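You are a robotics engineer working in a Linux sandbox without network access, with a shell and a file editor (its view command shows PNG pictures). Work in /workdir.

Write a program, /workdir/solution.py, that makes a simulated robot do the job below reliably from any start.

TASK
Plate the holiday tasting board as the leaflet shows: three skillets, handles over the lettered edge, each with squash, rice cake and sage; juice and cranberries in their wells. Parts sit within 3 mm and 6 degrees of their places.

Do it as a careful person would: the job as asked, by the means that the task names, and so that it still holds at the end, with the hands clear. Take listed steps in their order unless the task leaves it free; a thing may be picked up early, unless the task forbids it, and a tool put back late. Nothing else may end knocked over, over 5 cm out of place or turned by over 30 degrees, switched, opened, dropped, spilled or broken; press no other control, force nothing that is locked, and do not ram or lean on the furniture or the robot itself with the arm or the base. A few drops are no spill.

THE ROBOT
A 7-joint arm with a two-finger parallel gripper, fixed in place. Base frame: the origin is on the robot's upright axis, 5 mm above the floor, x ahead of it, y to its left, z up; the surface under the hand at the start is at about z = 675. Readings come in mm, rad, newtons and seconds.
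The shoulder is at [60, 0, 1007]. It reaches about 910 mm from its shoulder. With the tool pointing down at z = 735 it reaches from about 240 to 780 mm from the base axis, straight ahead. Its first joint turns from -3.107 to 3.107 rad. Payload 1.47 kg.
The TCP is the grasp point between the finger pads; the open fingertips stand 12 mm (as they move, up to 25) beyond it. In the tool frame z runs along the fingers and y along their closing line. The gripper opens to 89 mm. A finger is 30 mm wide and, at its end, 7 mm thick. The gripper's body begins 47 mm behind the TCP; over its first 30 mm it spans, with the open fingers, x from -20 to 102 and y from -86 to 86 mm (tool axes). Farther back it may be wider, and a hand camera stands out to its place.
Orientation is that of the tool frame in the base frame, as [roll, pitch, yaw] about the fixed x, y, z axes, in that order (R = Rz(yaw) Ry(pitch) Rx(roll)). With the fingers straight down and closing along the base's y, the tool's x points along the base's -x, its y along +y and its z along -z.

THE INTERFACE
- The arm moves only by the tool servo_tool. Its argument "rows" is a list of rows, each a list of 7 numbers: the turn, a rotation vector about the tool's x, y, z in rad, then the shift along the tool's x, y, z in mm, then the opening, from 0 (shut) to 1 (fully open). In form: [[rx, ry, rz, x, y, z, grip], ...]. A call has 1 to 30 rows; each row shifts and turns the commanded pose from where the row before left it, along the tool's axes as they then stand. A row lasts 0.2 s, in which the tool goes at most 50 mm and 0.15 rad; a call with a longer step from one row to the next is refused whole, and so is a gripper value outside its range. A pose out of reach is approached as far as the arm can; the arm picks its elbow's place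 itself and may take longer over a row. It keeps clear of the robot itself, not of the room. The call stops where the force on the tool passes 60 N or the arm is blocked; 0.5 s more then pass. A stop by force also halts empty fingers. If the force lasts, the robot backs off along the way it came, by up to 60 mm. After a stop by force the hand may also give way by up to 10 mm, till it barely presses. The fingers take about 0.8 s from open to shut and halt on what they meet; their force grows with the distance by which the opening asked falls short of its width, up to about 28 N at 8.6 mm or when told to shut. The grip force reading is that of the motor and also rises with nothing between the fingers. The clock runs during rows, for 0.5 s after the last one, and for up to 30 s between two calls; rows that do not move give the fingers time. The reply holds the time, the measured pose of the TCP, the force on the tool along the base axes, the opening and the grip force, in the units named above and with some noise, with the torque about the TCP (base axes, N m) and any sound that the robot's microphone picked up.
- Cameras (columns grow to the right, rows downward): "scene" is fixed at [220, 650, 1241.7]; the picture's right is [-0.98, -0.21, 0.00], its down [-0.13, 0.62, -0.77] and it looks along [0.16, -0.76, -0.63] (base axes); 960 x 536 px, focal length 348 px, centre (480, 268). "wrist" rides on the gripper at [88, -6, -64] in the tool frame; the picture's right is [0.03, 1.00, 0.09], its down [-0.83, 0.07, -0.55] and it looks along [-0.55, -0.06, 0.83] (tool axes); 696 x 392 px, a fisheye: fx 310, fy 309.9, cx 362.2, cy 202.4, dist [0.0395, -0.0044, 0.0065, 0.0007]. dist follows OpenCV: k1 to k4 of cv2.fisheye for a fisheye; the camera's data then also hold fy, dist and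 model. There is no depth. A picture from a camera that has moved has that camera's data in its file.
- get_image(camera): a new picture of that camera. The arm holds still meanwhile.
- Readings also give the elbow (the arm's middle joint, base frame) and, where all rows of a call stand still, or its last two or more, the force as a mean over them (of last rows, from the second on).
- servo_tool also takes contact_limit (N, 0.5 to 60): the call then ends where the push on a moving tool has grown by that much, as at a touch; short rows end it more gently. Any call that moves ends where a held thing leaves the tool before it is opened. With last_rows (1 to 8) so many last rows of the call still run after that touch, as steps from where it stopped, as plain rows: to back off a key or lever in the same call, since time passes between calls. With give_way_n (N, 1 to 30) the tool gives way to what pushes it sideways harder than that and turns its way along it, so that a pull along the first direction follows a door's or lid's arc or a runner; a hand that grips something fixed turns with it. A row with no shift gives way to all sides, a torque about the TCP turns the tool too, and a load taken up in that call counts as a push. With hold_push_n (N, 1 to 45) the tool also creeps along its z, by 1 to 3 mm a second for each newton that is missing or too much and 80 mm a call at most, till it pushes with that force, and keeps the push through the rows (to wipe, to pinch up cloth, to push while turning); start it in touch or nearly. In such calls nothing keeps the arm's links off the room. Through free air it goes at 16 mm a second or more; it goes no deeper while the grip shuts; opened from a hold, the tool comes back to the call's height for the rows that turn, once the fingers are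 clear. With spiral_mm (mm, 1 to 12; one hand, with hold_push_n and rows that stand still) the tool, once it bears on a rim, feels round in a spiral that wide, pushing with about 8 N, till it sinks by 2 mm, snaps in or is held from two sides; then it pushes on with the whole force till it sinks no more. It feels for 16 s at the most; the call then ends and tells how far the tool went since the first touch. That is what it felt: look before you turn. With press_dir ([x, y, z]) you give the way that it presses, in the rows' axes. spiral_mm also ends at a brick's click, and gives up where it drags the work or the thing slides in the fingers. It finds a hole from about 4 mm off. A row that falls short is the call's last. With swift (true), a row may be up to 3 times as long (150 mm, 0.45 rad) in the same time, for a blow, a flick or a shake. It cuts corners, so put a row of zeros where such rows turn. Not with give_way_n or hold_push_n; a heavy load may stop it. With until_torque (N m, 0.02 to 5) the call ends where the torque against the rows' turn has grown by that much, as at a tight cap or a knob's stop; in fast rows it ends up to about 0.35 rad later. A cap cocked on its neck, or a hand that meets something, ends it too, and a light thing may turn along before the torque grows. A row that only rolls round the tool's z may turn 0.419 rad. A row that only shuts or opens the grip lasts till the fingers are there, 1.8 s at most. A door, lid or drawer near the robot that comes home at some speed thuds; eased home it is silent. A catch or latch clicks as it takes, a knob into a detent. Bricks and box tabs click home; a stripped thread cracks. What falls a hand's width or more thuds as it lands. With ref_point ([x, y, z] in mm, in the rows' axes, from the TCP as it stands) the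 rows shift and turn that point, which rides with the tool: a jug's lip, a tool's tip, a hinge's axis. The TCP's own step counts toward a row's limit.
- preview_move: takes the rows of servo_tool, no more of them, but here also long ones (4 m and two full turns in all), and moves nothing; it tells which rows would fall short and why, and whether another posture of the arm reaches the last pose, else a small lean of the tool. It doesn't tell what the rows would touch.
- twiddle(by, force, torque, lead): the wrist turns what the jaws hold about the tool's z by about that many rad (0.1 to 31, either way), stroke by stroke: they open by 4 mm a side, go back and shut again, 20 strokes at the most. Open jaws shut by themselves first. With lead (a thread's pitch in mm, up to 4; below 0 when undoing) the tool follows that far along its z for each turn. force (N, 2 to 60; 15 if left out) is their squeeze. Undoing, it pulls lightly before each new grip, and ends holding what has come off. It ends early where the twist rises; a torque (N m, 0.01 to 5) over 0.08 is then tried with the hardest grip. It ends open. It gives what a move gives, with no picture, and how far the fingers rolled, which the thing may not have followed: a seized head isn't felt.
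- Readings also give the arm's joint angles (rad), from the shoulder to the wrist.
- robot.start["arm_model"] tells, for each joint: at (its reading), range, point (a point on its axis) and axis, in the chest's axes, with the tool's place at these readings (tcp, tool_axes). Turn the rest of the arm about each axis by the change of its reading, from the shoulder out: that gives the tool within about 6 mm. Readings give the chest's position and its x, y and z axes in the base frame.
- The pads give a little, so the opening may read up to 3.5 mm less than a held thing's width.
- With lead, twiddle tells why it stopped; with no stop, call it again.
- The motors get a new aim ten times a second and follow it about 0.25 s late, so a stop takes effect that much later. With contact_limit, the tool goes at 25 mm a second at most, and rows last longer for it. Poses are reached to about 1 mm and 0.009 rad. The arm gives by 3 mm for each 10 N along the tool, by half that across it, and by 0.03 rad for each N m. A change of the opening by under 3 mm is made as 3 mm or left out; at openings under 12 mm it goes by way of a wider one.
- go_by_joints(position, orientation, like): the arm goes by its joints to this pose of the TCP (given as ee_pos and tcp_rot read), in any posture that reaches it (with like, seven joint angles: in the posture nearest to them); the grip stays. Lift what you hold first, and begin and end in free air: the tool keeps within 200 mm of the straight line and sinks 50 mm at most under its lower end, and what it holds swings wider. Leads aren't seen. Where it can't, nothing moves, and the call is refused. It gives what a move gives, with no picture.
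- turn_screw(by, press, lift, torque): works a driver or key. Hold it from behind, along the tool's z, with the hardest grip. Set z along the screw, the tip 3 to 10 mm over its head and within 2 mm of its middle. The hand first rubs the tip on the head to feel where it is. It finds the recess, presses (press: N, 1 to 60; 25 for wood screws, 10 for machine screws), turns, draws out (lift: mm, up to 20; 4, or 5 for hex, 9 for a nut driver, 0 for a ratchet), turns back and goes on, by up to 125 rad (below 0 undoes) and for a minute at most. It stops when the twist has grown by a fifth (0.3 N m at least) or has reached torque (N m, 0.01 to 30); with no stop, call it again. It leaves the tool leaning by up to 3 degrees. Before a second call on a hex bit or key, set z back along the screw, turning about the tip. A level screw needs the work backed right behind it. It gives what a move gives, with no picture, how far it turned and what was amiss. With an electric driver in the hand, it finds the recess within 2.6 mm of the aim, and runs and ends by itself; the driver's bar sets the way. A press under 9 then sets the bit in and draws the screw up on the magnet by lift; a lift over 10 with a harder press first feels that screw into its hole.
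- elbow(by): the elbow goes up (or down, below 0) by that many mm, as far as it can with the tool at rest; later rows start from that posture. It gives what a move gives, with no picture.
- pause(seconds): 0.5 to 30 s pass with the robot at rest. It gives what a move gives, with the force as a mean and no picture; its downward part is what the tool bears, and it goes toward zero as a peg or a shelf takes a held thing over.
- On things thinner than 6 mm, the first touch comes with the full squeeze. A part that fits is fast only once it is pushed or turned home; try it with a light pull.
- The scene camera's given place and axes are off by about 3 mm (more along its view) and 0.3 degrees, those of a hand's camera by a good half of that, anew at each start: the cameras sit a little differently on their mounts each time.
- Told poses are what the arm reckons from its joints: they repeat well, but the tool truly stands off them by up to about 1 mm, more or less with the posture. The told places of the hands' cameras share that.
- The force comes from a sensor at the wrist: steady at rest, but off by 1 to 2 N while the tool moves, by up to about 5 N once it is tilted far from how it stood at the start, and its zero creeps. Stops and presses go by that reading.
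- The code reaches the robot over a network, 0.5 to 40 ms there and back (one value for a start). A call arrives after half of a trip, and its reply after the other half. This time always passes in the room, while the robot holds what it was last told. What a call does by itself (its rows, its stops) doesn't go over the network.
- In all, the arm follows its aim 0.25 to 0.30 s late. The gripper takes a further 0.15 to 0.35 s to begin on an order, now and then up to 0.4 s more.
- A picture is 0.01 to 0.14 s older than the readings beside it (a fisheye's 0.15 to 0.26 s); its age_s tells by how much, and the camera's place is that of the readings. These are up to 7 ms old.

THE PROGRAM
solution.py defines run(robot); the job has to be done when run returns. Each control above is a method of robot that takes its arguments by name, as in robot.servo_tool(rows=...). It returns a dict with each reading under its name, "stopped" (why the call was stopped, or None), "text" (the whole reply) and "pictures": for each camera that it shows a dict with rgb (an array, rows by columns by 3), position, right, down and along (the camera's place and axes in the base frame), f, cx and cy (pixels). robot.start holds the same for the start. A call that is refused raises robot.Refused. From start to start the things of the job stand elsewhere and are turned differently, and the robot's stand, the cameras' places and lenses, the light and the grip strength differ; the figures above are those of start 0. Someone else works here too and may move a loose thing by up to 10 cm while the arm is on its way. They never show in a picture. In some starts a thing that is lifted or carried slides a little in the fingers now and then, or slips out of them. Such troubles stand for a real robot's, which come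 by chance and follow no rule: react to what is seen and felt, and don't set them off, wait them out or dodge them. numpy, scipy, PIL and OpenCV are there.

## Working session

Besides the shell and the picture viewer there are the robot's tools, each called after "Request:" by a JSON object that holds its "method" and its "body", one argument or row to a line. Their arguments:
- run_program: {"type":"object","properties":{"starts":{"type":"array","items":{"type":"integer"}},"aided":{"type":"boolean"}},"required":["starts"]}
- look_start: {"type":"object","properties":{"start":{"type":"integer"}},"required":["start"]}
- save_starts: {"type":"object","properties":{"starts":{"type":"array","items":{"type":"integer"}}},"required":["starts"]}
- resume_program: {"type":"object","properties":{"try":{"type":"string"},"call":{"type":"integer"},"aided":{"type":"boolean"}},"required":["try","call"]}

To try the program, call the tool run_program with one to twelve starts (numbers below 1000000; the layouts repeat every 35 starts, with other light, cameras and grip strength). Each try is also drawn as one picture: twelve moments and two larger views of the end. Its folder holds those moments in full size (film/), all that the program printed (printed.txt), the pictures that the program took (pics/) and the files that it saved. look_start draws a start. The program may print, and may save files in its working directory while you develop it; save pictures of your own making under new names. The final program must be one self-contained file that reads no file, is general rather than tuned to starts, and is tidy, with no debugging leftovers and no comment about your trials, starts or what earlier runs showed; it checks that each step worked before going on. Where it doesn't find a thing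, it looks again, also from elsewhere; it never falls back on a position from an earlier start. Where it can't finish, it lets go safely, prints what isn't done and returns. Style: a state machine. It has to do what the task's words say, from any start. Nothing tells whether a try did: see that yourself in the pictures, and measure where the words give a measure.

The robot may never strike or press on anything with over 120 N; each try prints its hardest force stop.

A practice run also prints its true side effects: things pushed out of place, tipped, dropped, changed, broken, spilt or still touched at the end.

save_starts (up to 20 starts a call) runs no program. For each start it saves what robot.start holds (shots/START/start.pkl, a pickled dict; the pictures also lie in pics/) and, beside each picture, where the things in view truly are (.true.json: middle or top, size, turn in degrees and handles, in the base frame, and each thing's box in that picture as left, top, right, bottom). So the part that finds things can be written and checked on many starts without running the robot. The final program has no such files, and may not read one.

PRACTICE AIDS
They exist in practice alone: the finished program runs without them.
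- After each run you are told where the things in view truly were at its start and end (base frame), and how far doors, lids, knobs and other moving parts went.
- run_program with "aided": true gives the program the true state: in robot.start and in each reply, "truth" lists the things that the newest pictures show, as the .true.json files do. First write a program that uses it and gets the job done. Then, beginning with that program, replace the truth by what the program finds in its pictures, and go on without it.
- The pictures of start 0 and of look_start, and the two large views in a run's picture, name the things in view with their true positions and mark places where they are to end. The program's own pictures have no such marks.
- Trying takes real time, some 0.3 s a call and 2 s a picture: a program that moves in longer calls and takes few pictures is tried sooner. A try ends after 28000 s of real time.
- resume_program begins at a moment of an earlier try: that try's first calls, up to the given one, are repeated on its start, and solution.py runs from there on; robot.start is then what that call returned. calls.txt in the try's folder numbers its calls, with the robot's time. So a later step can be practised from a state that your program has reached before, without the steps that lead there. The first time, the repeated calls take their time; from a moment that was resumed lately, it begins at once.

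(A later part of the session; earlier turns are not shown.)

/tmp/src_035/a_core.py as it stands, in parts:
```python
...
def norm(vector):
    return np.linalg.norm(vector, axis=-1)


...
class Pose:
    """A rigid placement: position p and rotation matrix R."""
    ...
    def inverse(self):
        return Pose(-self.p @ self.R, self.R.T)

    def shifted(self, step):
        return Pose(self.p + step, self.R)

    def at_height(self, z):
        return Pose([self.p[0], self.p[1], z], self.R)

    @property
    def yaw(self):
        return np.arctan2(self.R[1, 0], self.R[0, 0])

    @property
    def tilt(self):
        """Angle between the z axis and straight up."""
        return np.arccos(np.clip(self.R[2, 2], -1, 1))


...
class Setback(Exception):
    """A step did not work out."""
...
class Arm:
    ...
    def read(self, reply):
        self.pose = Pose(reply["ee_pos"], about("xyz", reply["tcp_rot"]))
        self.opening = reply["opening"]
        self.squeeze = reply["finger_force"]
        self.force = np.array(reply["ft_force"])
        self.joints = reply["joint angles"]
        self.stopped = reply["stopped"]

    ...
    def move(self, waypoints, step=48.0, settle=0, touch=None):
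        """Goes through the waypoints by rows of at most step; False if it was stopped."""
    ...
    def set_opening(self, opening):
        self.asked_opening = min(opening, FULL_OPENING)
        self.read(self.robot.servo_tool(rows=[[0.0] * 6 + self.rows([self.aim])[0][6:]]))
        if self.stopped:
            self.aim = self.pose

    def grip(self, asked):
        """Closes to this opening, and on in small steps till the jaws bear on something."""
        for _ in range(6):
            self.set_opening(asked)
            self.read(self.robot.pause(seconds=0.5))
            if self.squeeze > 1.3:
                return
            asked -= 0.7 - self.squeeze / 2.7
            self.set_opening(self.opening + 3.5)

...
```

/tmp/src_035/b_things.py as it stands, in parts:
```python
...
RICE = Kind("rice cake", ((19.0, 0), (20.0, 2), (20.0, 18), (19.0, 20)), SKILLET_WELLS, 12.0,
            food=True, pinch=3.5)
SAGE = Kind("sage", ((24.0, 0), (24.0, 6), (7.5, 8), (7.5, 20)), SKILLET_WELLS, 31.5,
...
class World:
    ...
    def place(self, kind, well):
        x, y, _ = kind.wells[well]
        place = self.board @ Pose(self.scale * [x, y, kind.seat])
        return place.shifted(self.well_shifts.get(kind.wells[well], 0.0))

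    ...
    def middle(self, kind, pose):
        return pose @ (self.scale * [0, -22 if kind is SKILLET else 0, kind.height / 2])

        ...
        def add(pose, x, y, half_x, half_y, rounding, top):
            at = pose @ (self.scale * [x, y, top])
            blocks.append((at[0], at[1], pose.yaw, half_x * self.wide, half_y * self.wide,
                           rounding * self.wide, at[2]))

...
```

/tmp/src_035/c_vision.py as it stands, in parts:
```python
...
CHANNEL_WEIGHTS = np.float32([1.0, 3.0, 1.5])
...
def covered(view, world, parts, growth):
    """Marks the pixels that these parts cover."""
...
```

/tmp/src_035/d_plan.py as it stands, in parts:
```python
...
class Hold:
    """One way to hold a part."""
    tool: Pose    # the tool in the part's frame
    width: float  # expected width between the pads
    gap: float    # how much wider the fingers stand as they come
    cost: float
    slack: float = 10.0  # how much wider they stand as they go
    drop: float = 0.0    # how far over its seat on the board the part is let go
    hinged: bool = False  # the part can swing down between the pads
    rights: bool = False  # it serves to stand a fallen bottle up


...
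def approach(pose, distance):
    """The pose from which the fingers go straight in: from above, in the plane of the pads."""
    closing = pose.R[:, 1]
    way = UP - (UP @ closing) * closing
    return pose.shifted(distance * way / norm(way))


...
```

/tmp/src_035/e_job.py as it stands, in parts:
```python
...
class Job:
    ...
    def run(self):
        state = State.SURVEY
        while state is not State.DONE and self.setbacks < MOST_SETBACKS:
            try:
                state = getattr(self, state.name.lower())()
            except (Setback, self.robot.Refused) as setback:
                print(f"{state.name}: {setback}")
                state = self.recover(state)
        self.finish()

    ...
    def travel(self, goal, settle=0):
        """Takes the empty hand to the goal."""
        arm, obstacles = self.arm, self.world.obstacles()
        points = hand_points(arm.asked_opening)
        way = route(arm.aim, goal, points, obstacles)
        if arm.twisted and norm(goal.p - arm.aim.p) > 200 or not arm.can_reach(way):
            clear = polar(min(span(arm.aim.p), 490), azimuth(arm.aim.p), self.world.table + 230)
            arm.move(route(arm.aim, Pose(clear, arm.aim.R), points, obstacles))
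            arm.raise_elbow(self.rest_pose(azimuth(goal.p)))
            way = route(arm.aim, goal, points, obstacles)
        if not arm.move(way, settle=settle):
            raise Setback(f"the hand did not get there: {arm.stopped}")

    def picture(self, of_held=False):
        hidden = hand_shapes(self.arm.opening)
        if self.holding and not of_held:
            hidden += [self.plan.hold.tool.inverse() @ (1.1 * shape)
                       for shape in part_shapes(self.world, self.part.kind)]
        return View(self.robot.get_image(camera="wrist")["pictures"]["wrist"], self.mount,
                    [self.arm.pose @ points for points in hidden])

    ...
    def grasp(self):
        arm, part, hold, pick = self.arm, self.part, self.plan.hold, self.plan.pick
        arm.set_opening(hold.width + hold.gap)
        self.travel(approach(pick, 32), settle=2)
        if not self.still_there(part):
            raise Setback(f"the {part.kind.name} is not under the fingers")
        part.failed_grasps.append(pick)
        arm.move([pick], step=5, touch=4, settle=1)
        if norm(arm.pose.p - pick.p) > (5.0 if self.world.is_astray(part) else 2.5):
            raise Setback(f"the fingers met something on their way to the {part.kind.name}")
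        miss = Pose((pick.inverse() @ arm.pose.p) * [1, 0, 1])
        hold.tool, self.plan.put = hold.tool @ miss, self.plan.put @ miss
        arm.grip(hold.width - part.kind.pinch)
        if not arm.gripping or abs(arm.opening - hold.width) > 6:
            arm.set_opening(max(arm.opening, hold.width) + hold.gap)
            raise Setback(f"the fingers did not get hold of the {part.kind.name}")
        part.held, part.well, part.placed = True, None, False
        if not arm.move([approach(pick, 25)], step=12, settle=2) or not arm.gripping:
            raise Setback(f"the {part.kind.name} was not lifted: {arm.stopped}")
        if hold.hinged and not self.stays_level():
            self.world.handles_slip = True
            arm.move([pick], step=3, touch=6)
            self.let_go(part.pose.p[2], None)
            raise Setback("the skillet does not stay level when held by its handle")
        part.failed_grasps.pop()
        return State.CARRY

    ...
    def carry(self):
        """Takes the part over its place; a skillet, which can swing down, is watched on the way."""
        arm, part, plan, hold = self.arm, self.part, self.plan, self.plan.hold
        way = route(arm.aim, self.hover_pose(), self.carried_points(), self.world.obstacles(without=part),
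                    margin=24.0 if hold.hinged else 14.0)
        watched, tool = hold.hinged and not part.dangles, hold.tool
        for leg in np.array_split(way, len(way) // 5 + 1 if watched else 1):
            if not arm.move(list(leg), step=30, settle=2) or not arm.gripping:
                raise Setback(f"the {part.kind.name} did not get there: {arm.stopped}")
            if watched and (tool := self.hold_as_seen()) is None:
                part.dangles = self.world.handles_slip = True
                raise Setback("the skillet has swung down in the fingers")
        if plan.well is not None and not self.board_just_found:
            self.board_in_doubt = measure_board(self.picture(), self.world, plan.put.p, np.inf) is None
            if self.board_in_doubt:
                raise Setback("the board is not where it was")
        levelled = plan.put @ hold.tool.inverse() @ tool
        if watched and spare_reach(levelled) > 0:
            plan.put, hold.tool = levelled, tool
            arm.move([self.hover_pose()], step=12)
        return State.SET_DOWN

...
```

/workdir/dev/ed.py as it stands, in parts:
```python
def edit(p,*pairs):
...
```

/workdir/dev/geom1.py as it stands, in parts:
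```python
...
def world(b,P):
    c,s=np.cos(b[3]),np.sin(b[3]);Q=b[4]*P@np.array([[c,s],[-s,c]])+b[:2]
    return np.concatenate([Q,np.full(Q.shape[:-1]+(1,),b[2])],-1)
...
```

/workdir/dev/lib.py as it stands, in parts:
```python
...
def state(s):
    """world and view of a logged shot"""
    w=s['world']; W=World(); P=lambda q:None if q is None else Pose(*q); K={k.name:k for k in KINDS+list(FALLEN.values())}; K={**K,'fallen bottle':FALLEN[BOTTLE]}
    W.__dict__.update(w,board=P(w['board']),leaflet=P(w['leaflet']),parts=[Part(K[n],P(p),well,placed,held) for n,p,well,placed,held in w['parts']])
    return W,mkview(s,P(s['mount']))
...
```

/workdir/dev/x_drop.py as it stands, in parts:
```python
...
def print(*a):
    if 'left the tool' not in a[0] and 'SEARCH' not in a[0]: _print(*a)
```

```bash
cd /workdir; for s in 106 108 112; do echo == $s; grep -n -B6 -E "!! .*(not lifted|get hold|get there)" runs/035_start$s/log.txt | grep -v -E "CHOOSE|go_by" | cut -c1-150; done
```

```text
== 106
175-LOOK call 283 shot 53 rice cake
176-    seen [ 446.9 -174.5  695.6] true [ 0.1 -0.5 -0.6]  tilt 0 r 424 cost 0.04 [0.2 0.  0. ] [0.1 0.  0. ] 1
177-GRASP call 286 shot 54 rice cake
178-    there 1.00 [-0.7 -0.   0. ]
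179-    grip 38.73 39.50 2.20
180:  !! Setback('the fingers did not get hold of the rice cake')
--
182-LOOK call 295 shot 55 rice cake
183-    seen [ 447.1 -174.5  695.6] true [ 0.9 -1.5 -0.6]  tilt 0 r 425 cost 0.08 [-0.4  0.   0. ] [-0.2  0.   0. ] 1
184-GRASP call 299 shot 56 rice cake
185-    there 0.98 [-0.6 -0.1  0. ]
186-    grip 38.73 39.50 2.10
187-    stop 307 stopped in row 5: the held thing left the tool; the commanded pose is  [ 447.3 -173.9  754.1] [-0.1  0.6  0.3]
188:  !! Setback('the rice cake was not lifted: stopped in row 5: the held thing left the tool; the commanded pose is now the measured one')
--
195-LOOK call 325 shot 62 rice cake
196-    seen [ 447.4 -171.4  700.7] true [-1.4 -4.6 -5.7]  tilt 0 r 430 cost 0.33 [ 2.1  0.6 -0.1] [1.1 0.  0. ] None
197-GRASP call 328 shot 63 rice cake
198-    there 0.92 [ 0.1 -1.  -0.7]
199-    grip 38.73 39.50 1.60
200-    stop 336 stopped in row 5: the held thing left the tool; the commanded pose is  [ 444.  -191.1  752.1] [ 1.1 -0.2 -1. ]
201:  !! Setback('the rice cake was not lifted: stopped in row 5: the held thing left the tool; the commanded pose is now the measured one')
== 108
137-GRASP call 227 shot 50 squash
138-    there 1.00 [-1.6  1.   0. ]
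139-    grip 48.54 49.70 0.50
140-    grip 48.32 49.70 1.80
141-    width 49.64 49.70 ask 48.32 N 2.10
142-CARRY call 238 shot 51 squash
143:  !! Setback('the squash did not get there: None')
--
150-LOOK call 257 shot 56 squash
151-    seen [619.5 108.9 674.1] true [ -0.5  -0.9 -11.1]  tilt 17 r 566 cost 0.04 [0.3 0.2 0.3] [-0.  0.  0.] None
152-GRASP call 260 shot 57 squash
153-    there 1.00 [1.1 0.4 0.2]
154-    grip 48.54 49.10 1.20
155-    grip 48.06 48.80 1.60
156:  !! Setback('the squash was not lifted: None')
--
176-    seen [574.1 191.2 668.5] true [-0.1  0.8  1.5]  tilt 0 r 548 cost 4.98 [0.2 0.  0. ] [-0.9  0.   0. ] 1
177-GRASP call 309 shot 66 squash
178-    there 1.00 [-1.1 -0.8  0. ]
179-    grip 48.54 49.10 0.40
180-    grip 47.87 49.10 3.40
181-    stop 320 stopped in row 5: the held thing left the tool; the commanded pose is  [574.2 191.1 725.3] [0.3 0.2 0.2]
182:  !! Setback('the squash was not lifted: stopped in row 5: the held thing left the tool; the commanded pose is now the measured one')
== 112
93-    seen [ 398.1 -353.4  751.6] true [-0.6  0.1 -0.6] 0 tilt 0 r 478 cost 1.62 [-0.2  0.   0.8] [0.  0.  0.8] 2
94-GRASP call 166 shot 31 skillet
95-    there 0.48 [-0.   2.1  0. ]
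96-    grip -7.50 5.00 27.40
97-    width 5.50 5.80 ask -7.50 N 27.20
98-CARRY call 174 shot 32 skillet
99:  !! Setback('the skillet did not get there: None')
```

```bash
cd /workdir; grep -n -B7 -A4 -E "grip [0-9.]+ [0-9.]+ (17\.0|11\.9)0" runs/035_start186/log.txt | cut -c1-150; echo; sed -n 160,174p runs/035_start106/log.txt | cut -c1-150; sed -n 202,232p runs/035_start106/log.txt | cut -c1-150 | grep -v -E "CHOOSE|stop"; sed -n 286,296p runs/035_start106/calls.txt | cut -c1-200; echo; sed -n 100,108p runs/035_start112/log.txt | cut -c1-170;  sed -n 174,178p runs/035_start112/calls.txt | cut -c1-200
```

```text
177-    RESULT squash True 1.73 0.00 [ 1.7 -0.5  0. ] true [ 1.9 -0.1 -0.5]  tilt 0
178-CHOOSE call 298 shot 69 
179-LOOK call 298 shot 69 rice cake
180-    seen [441.7 261.5 663. ] true [0.3 0.5 1. ]  tilt 0 r 463 cost 0.06 [-0.3  0.   0. ] [0.2 0.  0. ] 0
181-GRASP call 301 shot 70 rice cake
182-    there 0.98 [-0.6  0.1  0. ]
183-    grip 35.60 36.00 3.80
184:    grip 34.94 34.00 17.00
185-    grip 34.24 35.30 3.30
186-    width 39.10 34.60 ask 34.24 N 2.00
187-CARRY call 315 shot 71 rice cake
188-    measure_board [ 0.4 -0.4  0. ] 0.91
--
244-    measure_board [-0.1 -0.2  0. ] 0.93
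245-    RESULT rice cake True 1.62 0.00 [ 1.6 -0.   0. ] true [ 1.9 -0.  -0.4]  tilt 0
246-CHOOSE call 405 shot 88 
247-LOOK call 405 shot 88 sage
248-    seen [467.5 323.4 663. ] true [ 0.5 -0.4 -0.2] 0 tilt 0 r 520 cost 0.26 [-1.  0.  0.] [-0.9  0.   0. ] 0
249-GRASP call 408 shot 89 sage
250-    there 0.79 [ 0.4 -0.   0. ]
251:    grip 8.73 10.60 11.90
252-    width 10.20 10.60 ask 8.73 N 11.60
253-CARRY call 419 shot 90 sage
254-    measure_board [-0.3  0.   0. ] 0.95
255-    inhand [-0.  -0.1 -0.3] 0 tilt 0 10.60 12.30

LOOK call 262 shot 49 rice cake
    seen [449.3 135.8 667.4] true [ 0.7 -0.8  0.6]  tilt 0 r 412 cost 0.08 [-0.3  0.   0. ] [0.4 0.  0. ] 1
GRASP call 265 shot 50 rice cake
    there 0.98 [-0.5 -0.3  0. ]
    width 42.23 39.10 ask 38.73 N 1.70
CARRY call 273 shot 51 rice cake
    measure_board [-0.8 -0.2  0. ] 0.96
    inhand [ 0.8 -0.6 -0.6]  tilt 0 39.10 1.80
SET_DOWN call 275 shot 52 rice cake
    stop 277 stopped in row 17: the force on the tool changed by as much as was ask [ 447.3 -174.5  727.9] [0.1 0.8 0.5]
    lower [ 0.3 -0.6  0. ] 1.90
CHECK call 279 shot 52 rice cake
    measure_board [-0.6 -0.4  0. ] 0.96
    RESULT rice cake False 2.02 0.00 [-0.  -0.6  0. ] true [ 0.1 -0.8 -0.6]  tilt 0
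CHOOSE call 283 shot 53 
SEARCH call 338 shot 64 rice cake
    find_stray ('rice cake', array([ 445.8, -174.8,  693.4]), 0)
LOCATE call 345 shot 66 rice cake
    find_stray ('rice cake', array([ 445.8, -174.8,  695.4]), 0)
    LOCATED rice cake [ 445.1 -175.7  695.6] tilt 0 true [ 0.9 -0.3  0.2] 0 board True
LOOK call 354 shot 69 rice cake
    seen [ 445.7 -176.   695.6] true [ 0.3  0.  -0.6]  tilt 0 r 424 cost 0.11 [1. 0. 0.] [0.1 0.  0. ] None
GRASP call 357 shot 70 rice cake
    there 1.00 [-0.3 -0.5  0. ]
    grip 38.73 39.10 2.40
    width 42.23 39.10 ask 38.73 N 1.90
CARRY call 365 shot 71 rice cake
    inhand [ 0.8  0.1 -0.2]  tilt 0 39.10 1.50
SET_DOWN call 366 shot 71 rice cake
    lower [0.2 0.4 0.9] 2.30
LOOK call 370 shot 71 rice cake
    seen [521.4 101.7 667.4] true [ 0.6 -0.7  0.6]  tilt 0 r 472 cost 0.07 [-0.5  0.   0. ] [0.1 0.  0. ] 1
GRASP call 374 shot 72 rice cake
    there 0.97 [-0.5  0.4  0. ]
    grip 38.73 39.50 1.90
    width 42.23 39.50 ask 38.73 N 1.80
CARRY call 382 shot 73 rice cake
    measure_board [-0.1  0.5  0. ] 0.73
    inhand [ 0.7 -0.6 -0.4]  tilt 1 39.50 1.60
SET_DOWN call 384 shot 74 rice cake
    lower [ 0.3  0.4 -0.2] 1.60
CHECK call 388 shot 74 rice cake
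286 426.9 s get_image
287 428.8 s servo_tool
288 428.8 s preview_move
289 430.8 s servo_tool
290 430.8 s get_image
291 433.0 s servo_tool
292 434.2 s servo_tool
293 435.2 s pause
294 436.1 s servo_tool
295 437.7 s servo_tool
296 437.8 s preview_move

SET_ASIDE call 176 shot 32 skillet
CARRY call 176 shot 32 skillet
    inhand [ 0.3  0.3 -4.9] -1 tilt 4 5.80 26.90
SET_DOWN call 177 shot 32 skillet
    stop 179 stopped in row 16: the force on the tool changed by as much as was ask [ 362.1 -248.4  780.7] [-0.3  0.2 -3.7]
    stop 181 stopped in row 5: the force on the tool changed by as much as was aske [ 362.7 -248.3  781.3] [-0.5  0.3 -2.9]
    lower [-0.5  0.3 -5. ] 27.30
CHOOSE call 183 shot 32 
LOOK call 183 shot 32 skillet
174 284.7 s servo_tool
175 288.1 s servo_tool
176 289.6 s servo_tool
177 293.0 s servo_tool
178 294.5 s servo_tool
```

```bash
cd /workdir; cat > solution.py <<'E'
def run(robot):
    s=robot.start
    print(s["opening"],s["finger_force"],s["stopped"])
    for i in range(3):
        s=robot.pause(seconds=0.5); print(s["opening"],s["finger_force"],s["stopped"])
E
```

```text
(no output)
```

Request:
{"method": "resume_program", "body": {
  "try": "035_start106",
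  "call": 292,
  "aided": true
}}

```text
start 106: the program ran to its end; ended at 437 s after 3 calls; force stops 0; side effects: tb cake1 is still touched; picture: runs/036_start106/film.png
truly, at the start (base frame, mm): tasting board middle [449.0, -144.0, 674.0], turned -4.0 degrees; mini skillet middle [319.0, -320.0, 674.0], turned 5.0 degrees; small juice bottle middle [280.0, -423.0, 704.0], turned 24.0 degrees; squash slice middle [381.0, 61.0, 675.0], turned 121.0 degrees; rice cake middle [382.0, 142.0, 677.0], turned -21.0 degrees; sage tip middle [406.0, 210.0, 676.0], turned -63.0 degrees; mini skillet middle [431.0, -343.0, 674.0], turned 7.0 degrees; small juice bottle middle [412.0, -526.0, 704.0], turned -25.0 degrees; squash slice middle [460.0, 63.0, 675.0], turned 42.0 degrees; rice cake middle [450.0, 135.0, 677.0], turned 137.0 degrees; sage tip middle [484.0, 192.0, 676.0], turned -55.0 degrees; mini skillet middle [542.0, -337.0, 674.0], turned -13.0 degrees; small juice bottle middle [667.0, -415.0, 704.0], turned 162.0 degrees; squash slice middle [538.0, 36.0, 675.0], turned -143.0 degrees; rice cake middle [522.0, 101.0, 677.0], turned 177.0 degrees; sage tip middle [561.0, 174.0, 676.0], turned -47.0 degrees
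truly, at the end (base frame, mm): tasting board middle [449.0, -144.0, 674.0], turned -4.0 degrees; mini skillet middle [444.0, -198.0, 687.0], turned -4.0 degrees; small juice bottle middle [280.0, -423.0, 704.0], turned 24.0 degrees; squash slice middle [338.0, -166.0, 688.0], turned 133.0 degrees; rice cake middle [338.0, -166.0, 705.0], turned -26.0 degrees; sage tip middle [406.0, 210.0, 676.0], turned -63.0 degrees; mini skillet middle [338.0, -190.0, 687.0], turned -2.0 degrees; small juice bottle middle [412.0, -526.0, 704.0], turned -25.0 degrees; squash slice middle [447.0, -173.0, 688.0], turned 54.0 degrees; rice cake middle [447.0, -175.0, 705.0], turned 133.0 degrees; sage tip middle [484.0, 192.0, 676.0], turned -55.0 degrees; mini skillet middle [555.0, -205.0, 687.0], turned -3.0 degrees; small juice bottle middle [667.0, -415.0, 704.0], turned 162.0 degrees; squash slice middle [557.0, -181.0, 688.0], turned -147.0 degrees; rice cake middle [522.0, 101.0, 677.0], turned 177.0 degrees; sage tip middle [561.0, 174.0, 676.0], turned -47.0 degrees
39.5 2.6 None
35.7 17.8 None
39.5 2.8 None
39.1 2.0 None
```

```bash
cd /workdir; grep -n "pinch=" /tmp/src_025/b_things.py; for r in 025 035; do echo == $r; for f in runs/${r}_*/log.txt; do awk '/^GRASP/{k=$6; s=""} /^    grip/{if(k=="rice") s=s sprintf("(%.1f %.1f)",$3-$2,$4)} /^    width/{if(k=="rice") printf "%s[%.1f %.1f %.1f] ", s,$2-$5,$3-$5,$7}' $f; echo; done; done | cut -c1-220
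```

```text
48:              food=True, pinch=1.1)
50:            food=True, pinch=4.2)
52:            period=np.pi, food=True, pinch=0.8)
54:           pinch=0.55)
== 025
(0.9 2.4)[4.2 0.9 2.7] (0.9 3.5)[4.2 0.5 3.1] (0.9 3.2)[4.2 0.9 2.9] 
(1.1 2.1)[4.2 1.1 2.3] (0.7 2.5)[4.2 0.7 2.4] (0.7 2.7)[4.2 0.7 2.3] 
(1.1 2.4)[4.2 1.1 2.1] (1.1 2.7)[4.2 1.1 3.0] (1.5 1.6)[4.2 1.1 2.0] 
(9.1 1.1)[4.2 1.0 2.6] (1.0 2.5)[4.2 1.0 2.3] (0.7 2.8)[4.2 0.7 2.7] 
(0.6 2.7)[4.2 0.6 2.3] (0.6 3.4)[4.2 0.6 2.8] (0.6 3.1)[4.2 0.6 2.4] 
(1.2 1.9)[4.2 0.8 2.3] (0.8 2.5)[4.2 0.8 2.4] (1.2 2.2)[4.2 1.2 1.9] 
(1.0 2.4)[4.2 1.0 2.1] (1.0 2.5)[4.2 0.5 2.2] (1.0 2.6)[4.2 0.5 2.5] 
(1.3 2.0)[4.2 1.1 2.1] (1.1 2.8)[4.2 1.1 2.2] (0.6 2.1)[4.2 0.6 2.1] 
(0.9 2.7)[4.2 0.9 2.7] (1.3 2.3)[4.2 1.3 2.4] (0.6 2.7)[4.2 0.6 2.4] 
(0.8 2.6)[4.2 0.8 2.5] (1.1 2.7)[4.2 1.1 2.1] (0.8 2.2)[4.2 0.8 2.3] 
(-0.0 4.8)(0.2 3.9)[4.9 -0.2 2.6] (1.1 2.9)[4.2 1.1 2.5] (0.7 2.6)[4.2 0.7 2.2] 
(0.8 3.8)[4.2 0.8 2.7] (0.8 2.6)[4.2 0.8 2.3] (1.3 3.0)[4.2 0.8 2.1] 
== 035
(0.8 2.8)[3.5 0.8 2.2] [3.5 0.4 1.7] (0.4 2.4)[3.5 0.4 1.9] (0.8 1.9)[3.5 0.8 1.8] (8.8 1.6)[3.5 0.4 1.4] 
(0.5 3.3)[3.5 -0.0 3.1] (0.8 2.5)[3.5 0.8 2.3] (0.8 1.5)[3.5 0.5 1.1] 
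(0.7 2.3)[3.5 0.7 1.9] (0.7 2.2)[3.5 0.7 1.8] (0.7 2.2)[3.5 0.7 1.7] 
(0.5 2.3)[3.5 0.5 2.8] (1.2 2.5)(0.1 2.7)[4.2 0.1 2.0] (0.5 2.4)[3.5 0.5 1.8] 
(0.5 2.0)[3.5 0.5 2.1] (0.8 1.6)[3.5 0.8 1.9] (0.5 2.1)[3.5 0.5 2.5] (0.8 1.9)[3.5 0.5 1.8] 
(1.2 1.9)[3.5 0.9 1.6] (0.9 1.5)[3.5 0.9 1.7] (0.9 1.4)[3.5 0.9 1.4] 
(0.5 2.5)[3.5 0.5 1.8] (0.9 1.7)(0.6 2.4)[3.9 0.6 2.6] (0.9 1.8)[3.5 0.9 1.5] 
(0.5 2.1)[3.5 0.5 1.7] (0.5 2.7)[3.5 0.5 2.1] (0.5 1.6)[3.5 0.5 1.1] 
(0.4 3.8)(-0.9 17.0)(1.1 3.3)[4.9 0.4 2.0] (3.3 4.9)(0.9 2.1)[4.0 0.9 2.3] [3.5 0.7 1.3] 
(1.6 1.8)[3.5 1.3 1.0] (1.3 2.1)[3.5 1.3 2.2] (1.3 2.3)[3.5 0.7 2.3] 
```

```bash
cd /workdir; cat > solution.py <<'E'
import time
def run(robot):
    r=robot.preview_move(rows=[[0,0,0,0,0,0,0.5]]); fast="opening" in r
    print(fast)
    def poll(n):
        out=[]
        for i in range(n):
            time.sleep(0.07)
            s=robot.preview_move(rows=[[0,0,0,0,0,0,0.5]]) if fast else robot.get_image(camera="wrist")
            out.append("%.1f/%.0f"%(s["opening"],s["finger_force"]))
        return " ".join(o for i,o in enumerate(out) if i==0 or o!=out[i-1])
    for k,ask in enumerate((38.73,38.73,38.73,39.7,39.7,38.0,38.0,40.3)):
        robot.servo_tool(rows=[[0,0,0,0,0,0.2*(-1)**k,ask/89]])
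        print(ask,poll(20))
        robot.servo_tool(rows=[[0,0,0,0,0,0,52.2/89]])
E
```

```text
(no output)
```

Request:
{"method": "resume_program", "body": {
  "try": "035_start106",
  "call": 291,
  "aided": true
}}

```text
start 106: the program crashed; ended at 434 s after 3 calls; force stops 0; side effects: tb cake1 is still touched; picture: runs/037_start106/film.png
truly, at the start (base frame, mm): tasting board middle [449.0, -144.0, 674.0], turned -4.0 degrees; mini skillet middle [319.0, -320.0, 674.0], turned 5.0 degrees; small juice bottle middle [280.0, -423.0, 704.0], turned 24.0 degrees; squash slice middle [381.0, 61.0, 675.0], turned 121.0 degrees; rice cake middle [382.0, 142.0, 677.0], turned -21.0 degrees; sage tip middle [406.0, 210.0, 676.0], turned -63.0 degrees; mini skillet middle [431.0, -343.0, 674.0], turned 7.0 degrees; small juice bottle middle [412.0, -526.0, 704.0], turned -25.0 degrees; squash slice middle [460.0, 63.0, 675.0], turned 42.0 degrees; rice cake middle [450.0, 135.0, 677.0], turned 137.0 degrees; sage tip middle [484.0, 192.0, 676.0], turned -55.0 degrees; mini skillet middle [542.0, -337.0, 674.0], turned -13.0 degrees; small juice bottle middle [667.0, -415.0, 704.0], turned 162.0 degrees; squash slice middle [538.0, 36.0, 675.0], turned -143.0 degrees; rice cake middle [522.0, 101.0, 677.0], turned 177.0 degrees; sage tip middle [561.0, 174.0, 676.0], turned -47.0 degrees
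truly, at the end (base frame, mm): tasting board middle [449.0, -144.0, 674.0], turned -4.0 degrees; mini skillet middle [444.0, -198.0, 687.0], turned -4.0 degrees; small juice bottle middle [280.0, -423.0, 704.0], turned 24.0 degrees; squash slice middle [338.0, -166.0, 688.0], turned 133.0 degrees; rice cake middle [338.0, -166.0, 705.0], turned -26.0 degrees; sage tip middle [406.0, 210.0, 676.0], turned -63.0 degrees; mini skillet middle [338.0, -190.0, 687.0], turned -2.0 degrees; small juice bottle middle [412.0, -526.0, 704.0], turned -25.0 degrees; squash slice middle [447.0, -173.0, 688.0], turned 54.0 degrees; rice cake middle [447.0, -176.0, 705.0], turned 133.0 degrees; sage tip middle [484.0, 192.0, 676.0], turned -55.0 degrees; mini skillet middle [555.0, -205.0, 687.0], turned -3.0 degrees; small juice bottle middle [667.0, -415.0, 704.0], turned 162.0 degrees; squash slice middle [557.0, -181.0, 688.0], turned -147.0 degrees; rice cake middle [522.0, 101.0, 677.0], turned 177.0 degrees; sage tip middle [561.0, 174.0, 676.0], turned -47.0 degrees
False
Traceback (most recent call last):
  File "solution.py", line 14, in run
    print(ask,poll(20))
              ~~~~^^^^
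  File "solution.py", line 10, in poll
    out.append("%.1f/%.0f"%(s["opening"],s["finger_force"]))
                            ~^^^^^^^^^^^
KeyError: 'opening'
```

```bash
cd /workdir; cat > solution.py <<'E'
import time
def run(robot):
    for ask in (39.9,39.3,38.73,38.0):
        out=[]
        for k in range(10):
            R=[robot.servo_tool(rows=[[0,0,0,0,0,0.2*(-1)**k,ask/89]])]
            time.sleep(0.05*k)
            R+=[robot.pause(seconds=0.5) for i in range(4)]
            out.append("%.1f/%.0f/%.1f"%(min(r["opening"] for r in R),max(r["finger_force"] for r in R),R[-1]["finger_force"]))
            robot.servo_tool(rows=[[0,0,0,0,0,0,52.2/89]])
        print(ask,*out)
E
```

```text
(no output)
```

Request:
{"method": "resume_program", "body": {
  "try": "035_start106",
  "call": 291,
  "aided": true
}}

```text
start 106: the simulator could not run this start; take another
```

```bash
cd /workdir; ls runs | tail -5; wc -l solution.py; sed -n 301,315p runs/035_start186/calls.txt
```

```text
035_start186
035_start194
036_start106
037_start106
038_start106
11 solution.py
301 417.4 s get_image
302 419.2 s servo_tool
303 419.3 s preview_move
304 421.2 s servo_tool
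305 421.3 s get_image
306 423.5 s servo_tool
307 424.6 s servo_tool
308 425.7 s pause
309 427.1 s servo_tool
310 428.2 s servo_tool
311 429.3 s pause
312 430.4 s servo_tool
313 431.6 s servo_tool
314 432.7 s pause
315 434.2 s servo_tool
```

```bash
cd /workdir; cat > solution.py <<'E'
import time
def run(robot):
    for ask in (36.8,36.2,35.6):
        out=[]
        for k in range(7):
            R=[robot.servo_tool(rows=[[0,0,0,0,0,0.2*(-1)**k,ask/89]])]
            time.sleep(0.07*k)
            R+=[robot.pause(seconds=0.5) for i in range(3)]
            out.append("%.1f/%.0f/%.1f"%(min(r["opening"] for r in R),max(r["finger_force"] for r in R),R[-1]["finger_force"]))
            robot.servo_tool(rows=[[0,0,0,0,0,0,49.1/89]])
        print(ask,*out,flush=True)
E
```

```text
(no output)
```

Request:
{"method": "resume_program", "body": {
  "try": "035_start186",
  "call": 306,
  "aided": true
}}

```text
start 186: the program ran to its end; ended at 546 s after 105 calls; force stops 0; side effects: the hand isn't clear of tb cake0; picture: runs/039_start186/film.png
truly, at the start (base frame, mm): tasting board middle [515.0, -75.0, 671.0], turned -92.0 degrees; mini skillet middle [333.0, -276.0, 671.0], turned -7.0 degrees; small juice bottle middle [636.0, -483.0, 702.0], turned -61.0 degrees; squash slice middle [430.0, 197.0, 671.0], turned 119.0 degrees; rice cake middle [442.0, 262.0, 673.0], turned 78.0 degrees; sage tip middle [468.0, 323.0, 673.0], turned -61.0 degrees; mini skillet middle [440.0, -305.0, 671.0], turned -28.0 degrees; small juice bottle middle [346.0, -385.0, 702.0], turned -24.0 degrees; squash slice middle [535.0, 172.0, 671.0], turned 93.0 degrees; rice cake middle [526.0, 229.0, 673.0], turned 141.0 degrees; sage tip middle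 [547.0, 307.0, 673.0], turned -53.0 degrees; mini skillet middle [647.0, -364.0, 671.0], turned 55.0 degrees; small juice bottle middle [552.0, -313.0, 702.0], turned -106.0 degrees; squash slice middle [619.0, 141.0, 671.0], turned 38.0 degrees; rice cake middle [595.0, 241.0, 673.0], turned 65.0 degrees; sage tip middle [627.0, 292.0, 673.0], turned -45.0 degrees
truly, at the end (base frame, mm): tasting board middle [515.0, -75.0, 671.0], turned -92.0 degrees; mini skillet middle [466.0, -73.0, 684.0], turned -92.0 degrees; small juice bottle middle [636.0, -483.0, 702.0], turned -61.0 degrees; squash slice middle [492.0, 27.0, 685.0], turned 117.0 degrees; rice cake middle [444.0, 262.0, 673.0], turned 78.0 degrees; sage tip middle [468.0, 323.0, 673.0], turned -61.0 degrees; mini skillet middle [470.0, 28.0, 684.0], turned -92.0 degrees; small juice bottle middle [346.0, -385.0, 702.0], turned -24.0 degrees; squash slice middle [486.0, -175.0, 685.0], turned 46.0 degrees; rice cake middle [526.0, 229.0, 673.0], turned 141.0 degrees; sage tip middle [547.0, 307.0, 673.0], turned -53.0 degrees; mini skillet middle [463.0, -174.0, 684.0], turned -92.0 degrees; small juice bottle middle [552.0, -313.0, 702.0], turned -106.0 degrees; squash slice middle [488.0, -74.0, 685.0], turned 36.0 degrees; rice cake middle [594.0, 241.0, 673.0], turned 65.0 degrees; sage tip middle [627.0, 292.0, 673.0], turned -45.0 degrees
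36.8 37.0/2/1.4 37.3/2/0.8 36.3/2/2.0 37.3/2/1.6 37.0/2/1.8 37.3/2/1.4 37.0/2/1.7
36.2 32.7/4/2.0 37.0/2/1.6 36.3/2/2.0 35.6/11/1.2 37.0/2/1.9 37.0/2/1.3 36.3/3/1.4
35.6 36.3/2/2.3 36.3/3/2.6 36.0/3/2.0 36.0/3/2.6 36.0/3/2.4 36.0/2/1.5 36.0/3/2.7
```

```bash
cd /workdir/dev && python - <<'E'
from ed import edit
edit('src/a_core.py',
("""            self.set_opening(asked)
            self.read(self.robot.pause(seconds=0.5))
""","""            self.set_opening(asked)
            self.await_jaws()
"""),
("""    @property
    def gripping(self):""","""    def await_jaws(self):
        for _ in range(4):
            opening, squeeze = self.opening, self.squeeze
            self.read(self.robot.pause(seconds=0.5))
            if abs(self.opening - opening) < 0.9 and abs(self.squeeze - squeeze) < 1.5:
                return

    @property
    def gripping(self):"""))
edit('src/b_things.py',("pinch=3.5","pinch=3.9"))
E
cd /workdir && ./build.sh && awk 'length>110{print FILENAME":"FNR": "length}' src/*.py | tr '\n' ' '; echo; awk 'length>100' solution.py | wc -l; python - <<'E'
import ast,collections,builtins
src=open('/workdir/solution.py').read(); t=ast.parse(src)
uses=collections.Counter()
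for n in ast.walk(t):
    if isinstance(n,ast.Name) and isinstance(n.ctx,ast.Load): uses[n.id]+=1
    if isinstance(n,ast.Attribute) and isinstance(n.ctx,ast.Load): uses[n.attr]+=1
defs=set()
for n in ast.walk(t):
    if isinstance(n,(ast.FunctionDef,ast.ClassDef)): defs.add(n.name)
    if isinstance(n,ast.Name) and isinstance(n.ctx,ast.Store): defs.add(n.id)
    if isinstance(n,ast.Attribute) and isinstance(n.ctx,ast.Store): defs.add(n.attr)
    if isinstance(n,ast.alias): defs.add(n.asname or n.name)
    if isinstance(n,ast.arg): defs.add(n.arg)
print('unused',sorted(d for d in defs if not uses[d]))
print('undefined',sorted({n.id for n in ast.walk(t) if isinstance(n,ast.Name)}-defs-set(dir(builtins))))
for f in ast.walk(t):
    if isinstance(f,ast.FunctionDef):
        L={n.id for n in ast.walk(f) if isinstance(n,ast.Name) and isinstance(n.ctx,ast.Load)}
        S={n.id for n in ast.walk(f) if isinstance(n,ast.Name) and isinstance(n.ctx,ast.Store)}|{a.arg for a in f.args.args+f.args.kwonlyargs}
        u=S-L-{'_','self'}
        if u: print(f.name,u)
E
grep -n -i -E "dbg|debug|start [0-9]|trial|truth|open\(|pickle" solution.py; awk 'length>110' solution.py
```

```text
1952 solution.py
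src/c_vision.py:281: 114 src/c_vision.py:404: 111 src/c_vision.py:510: 113 src/d_plan.py:128: 111 
76
unused ['_', '__add__', '__init__', '__matmul__', 'carry', 'check', 'choose', 'force', 'grasp', 'inspect', 'locate', 'look', 'search', 'set_aside', 'set_down', 'survey', 'take_stock']
undefined ['setback']
    cover = covered(view, world, [part for part in world.parts if not (part.held or part.lost)], [1.2, 1.2, 1.05])
        return -0.04 < red < 0.38 and 0.1 < yellow < 0.8 and np.median(norm(contrast * CHANNEL_WEIGHTS)) > 0.15
            return start @ middle @ Pose(x[:3], Rotation.from_rotvec(x[3:6] / 25).as_matrix()) @ middle.inverse()
        in_skillet = any(norm(part.pose.p - world.place(kind, well).p) < 12 for well in range(len(kind.wells)))
```

```bash
cd /workdir/dev && python - <<'E'
from ed import edit
edit('src/a_core.py',("""        self.force = np.array(reply["ft_force"])
""",""))
edit('src/c_vision.py',
("""    cover = covered(view, world, [part for part in world.parts if not (part.held or part.lost)], [1.2, 1.2, 1.05])
""","""    resting = [part for part in world.parts if not (part.held or part.lost)]
    cover = covered(view, world, resting, [1.2, 1.2, 1.05])
"""),
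("""        return -0.04 < red < 0.38 and 0.1 < yellow < 0.8 and np.median(norm(contrast * CHANNEL_WEIGHTS)) > 0.15
""","""        return (-0.04 < red < 0.38 and 0.1 < yellow < 0.8
                and np.median(norm(contrast * CHANNEL_WEIGHTS)) > 0.15)
"""),
("""            return start @ middle @ Pose(x[:3], Rotation.from_rotvec(x[3:6] / 25).as_matrix()) @ middle.inverse()
""","""            step = Pose(x[:3], Rotation.from_rotvec(x[3:6] / 25).as_matrix())
            return start @ middle @ step @ middle.inverse()
"""))
edit('src/d_plan.py',
("""        in_skillet = any(norm(part.pose.p - world.place(kind, well).p) < 12 for well in range(len(kind.wells)))
""","""        in_skillet = any(norm(part.pose.p - world.place(kind, well).p) < 12
                         for well in range(len(kind.wells)))
"""),
("# it serves to stand a fallen bottle up","# it serves to stand a fallen thing up"))
edit('src/e_job.py',
("""            except (Setback, self.robot.Refused) as setback:
                print(f"{state.name}: {setback}")""","""            except (Setback, ValueError, self.robot.Refused) as setback:
                print(f"{state.name}: {setback}")"""),
("""            raise Setback(f"the hand did not get there: {arm.stopped}")""","""            raise Setback(f"the hand did not get there: {arm.stopped or 'it fell short'}")"""),
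("""        if not arm.move([approach(pick, 25)], step=12, settle=2) or not arm.gripping:
            raise Setback(f"the {part.kind.name} was not lifted: {arm.stopped}")
""","""        self.move_held([approach(pick, 25)], 12)
"""),
("""            if not arm.move(list(leg), step=30, settle=2) or not arm.gripping:
                raise Setback(f"the {part.kind.name} did not get there: {arm.stopped}")
""","""            self.move_held(list(leg), 30)
"""),
("""    def picture(self, of_held=False):""","""    def move_held(self, waypoints, step):
        arm, name = self.arm, self.part.kind.name
        arrived = arm.move(waypoints, step=step, settle=2)
        if not arm.gripping:
            raise Setback(f"the {name} has slipped out of the fingers")
        if not arrived:
            raise Setback(f"the {name} did not get there: {arm.stopped or 'the arm fell short'}")

    def picture(self, of_held=False):"""))
E
cd /workdir && sed -i "s/'left the tool' not in a\[0\]/'slipped out' not in a[0]/" dev/x_drop.py && ./build.sh && rm -rf /tmp/src_040 && cp -r src /tmp/src_040 && md5sum solution.py
```

```text
1961 solution.py
53d955e50ae84d39588eed1d930d0f7e  solution.py
```

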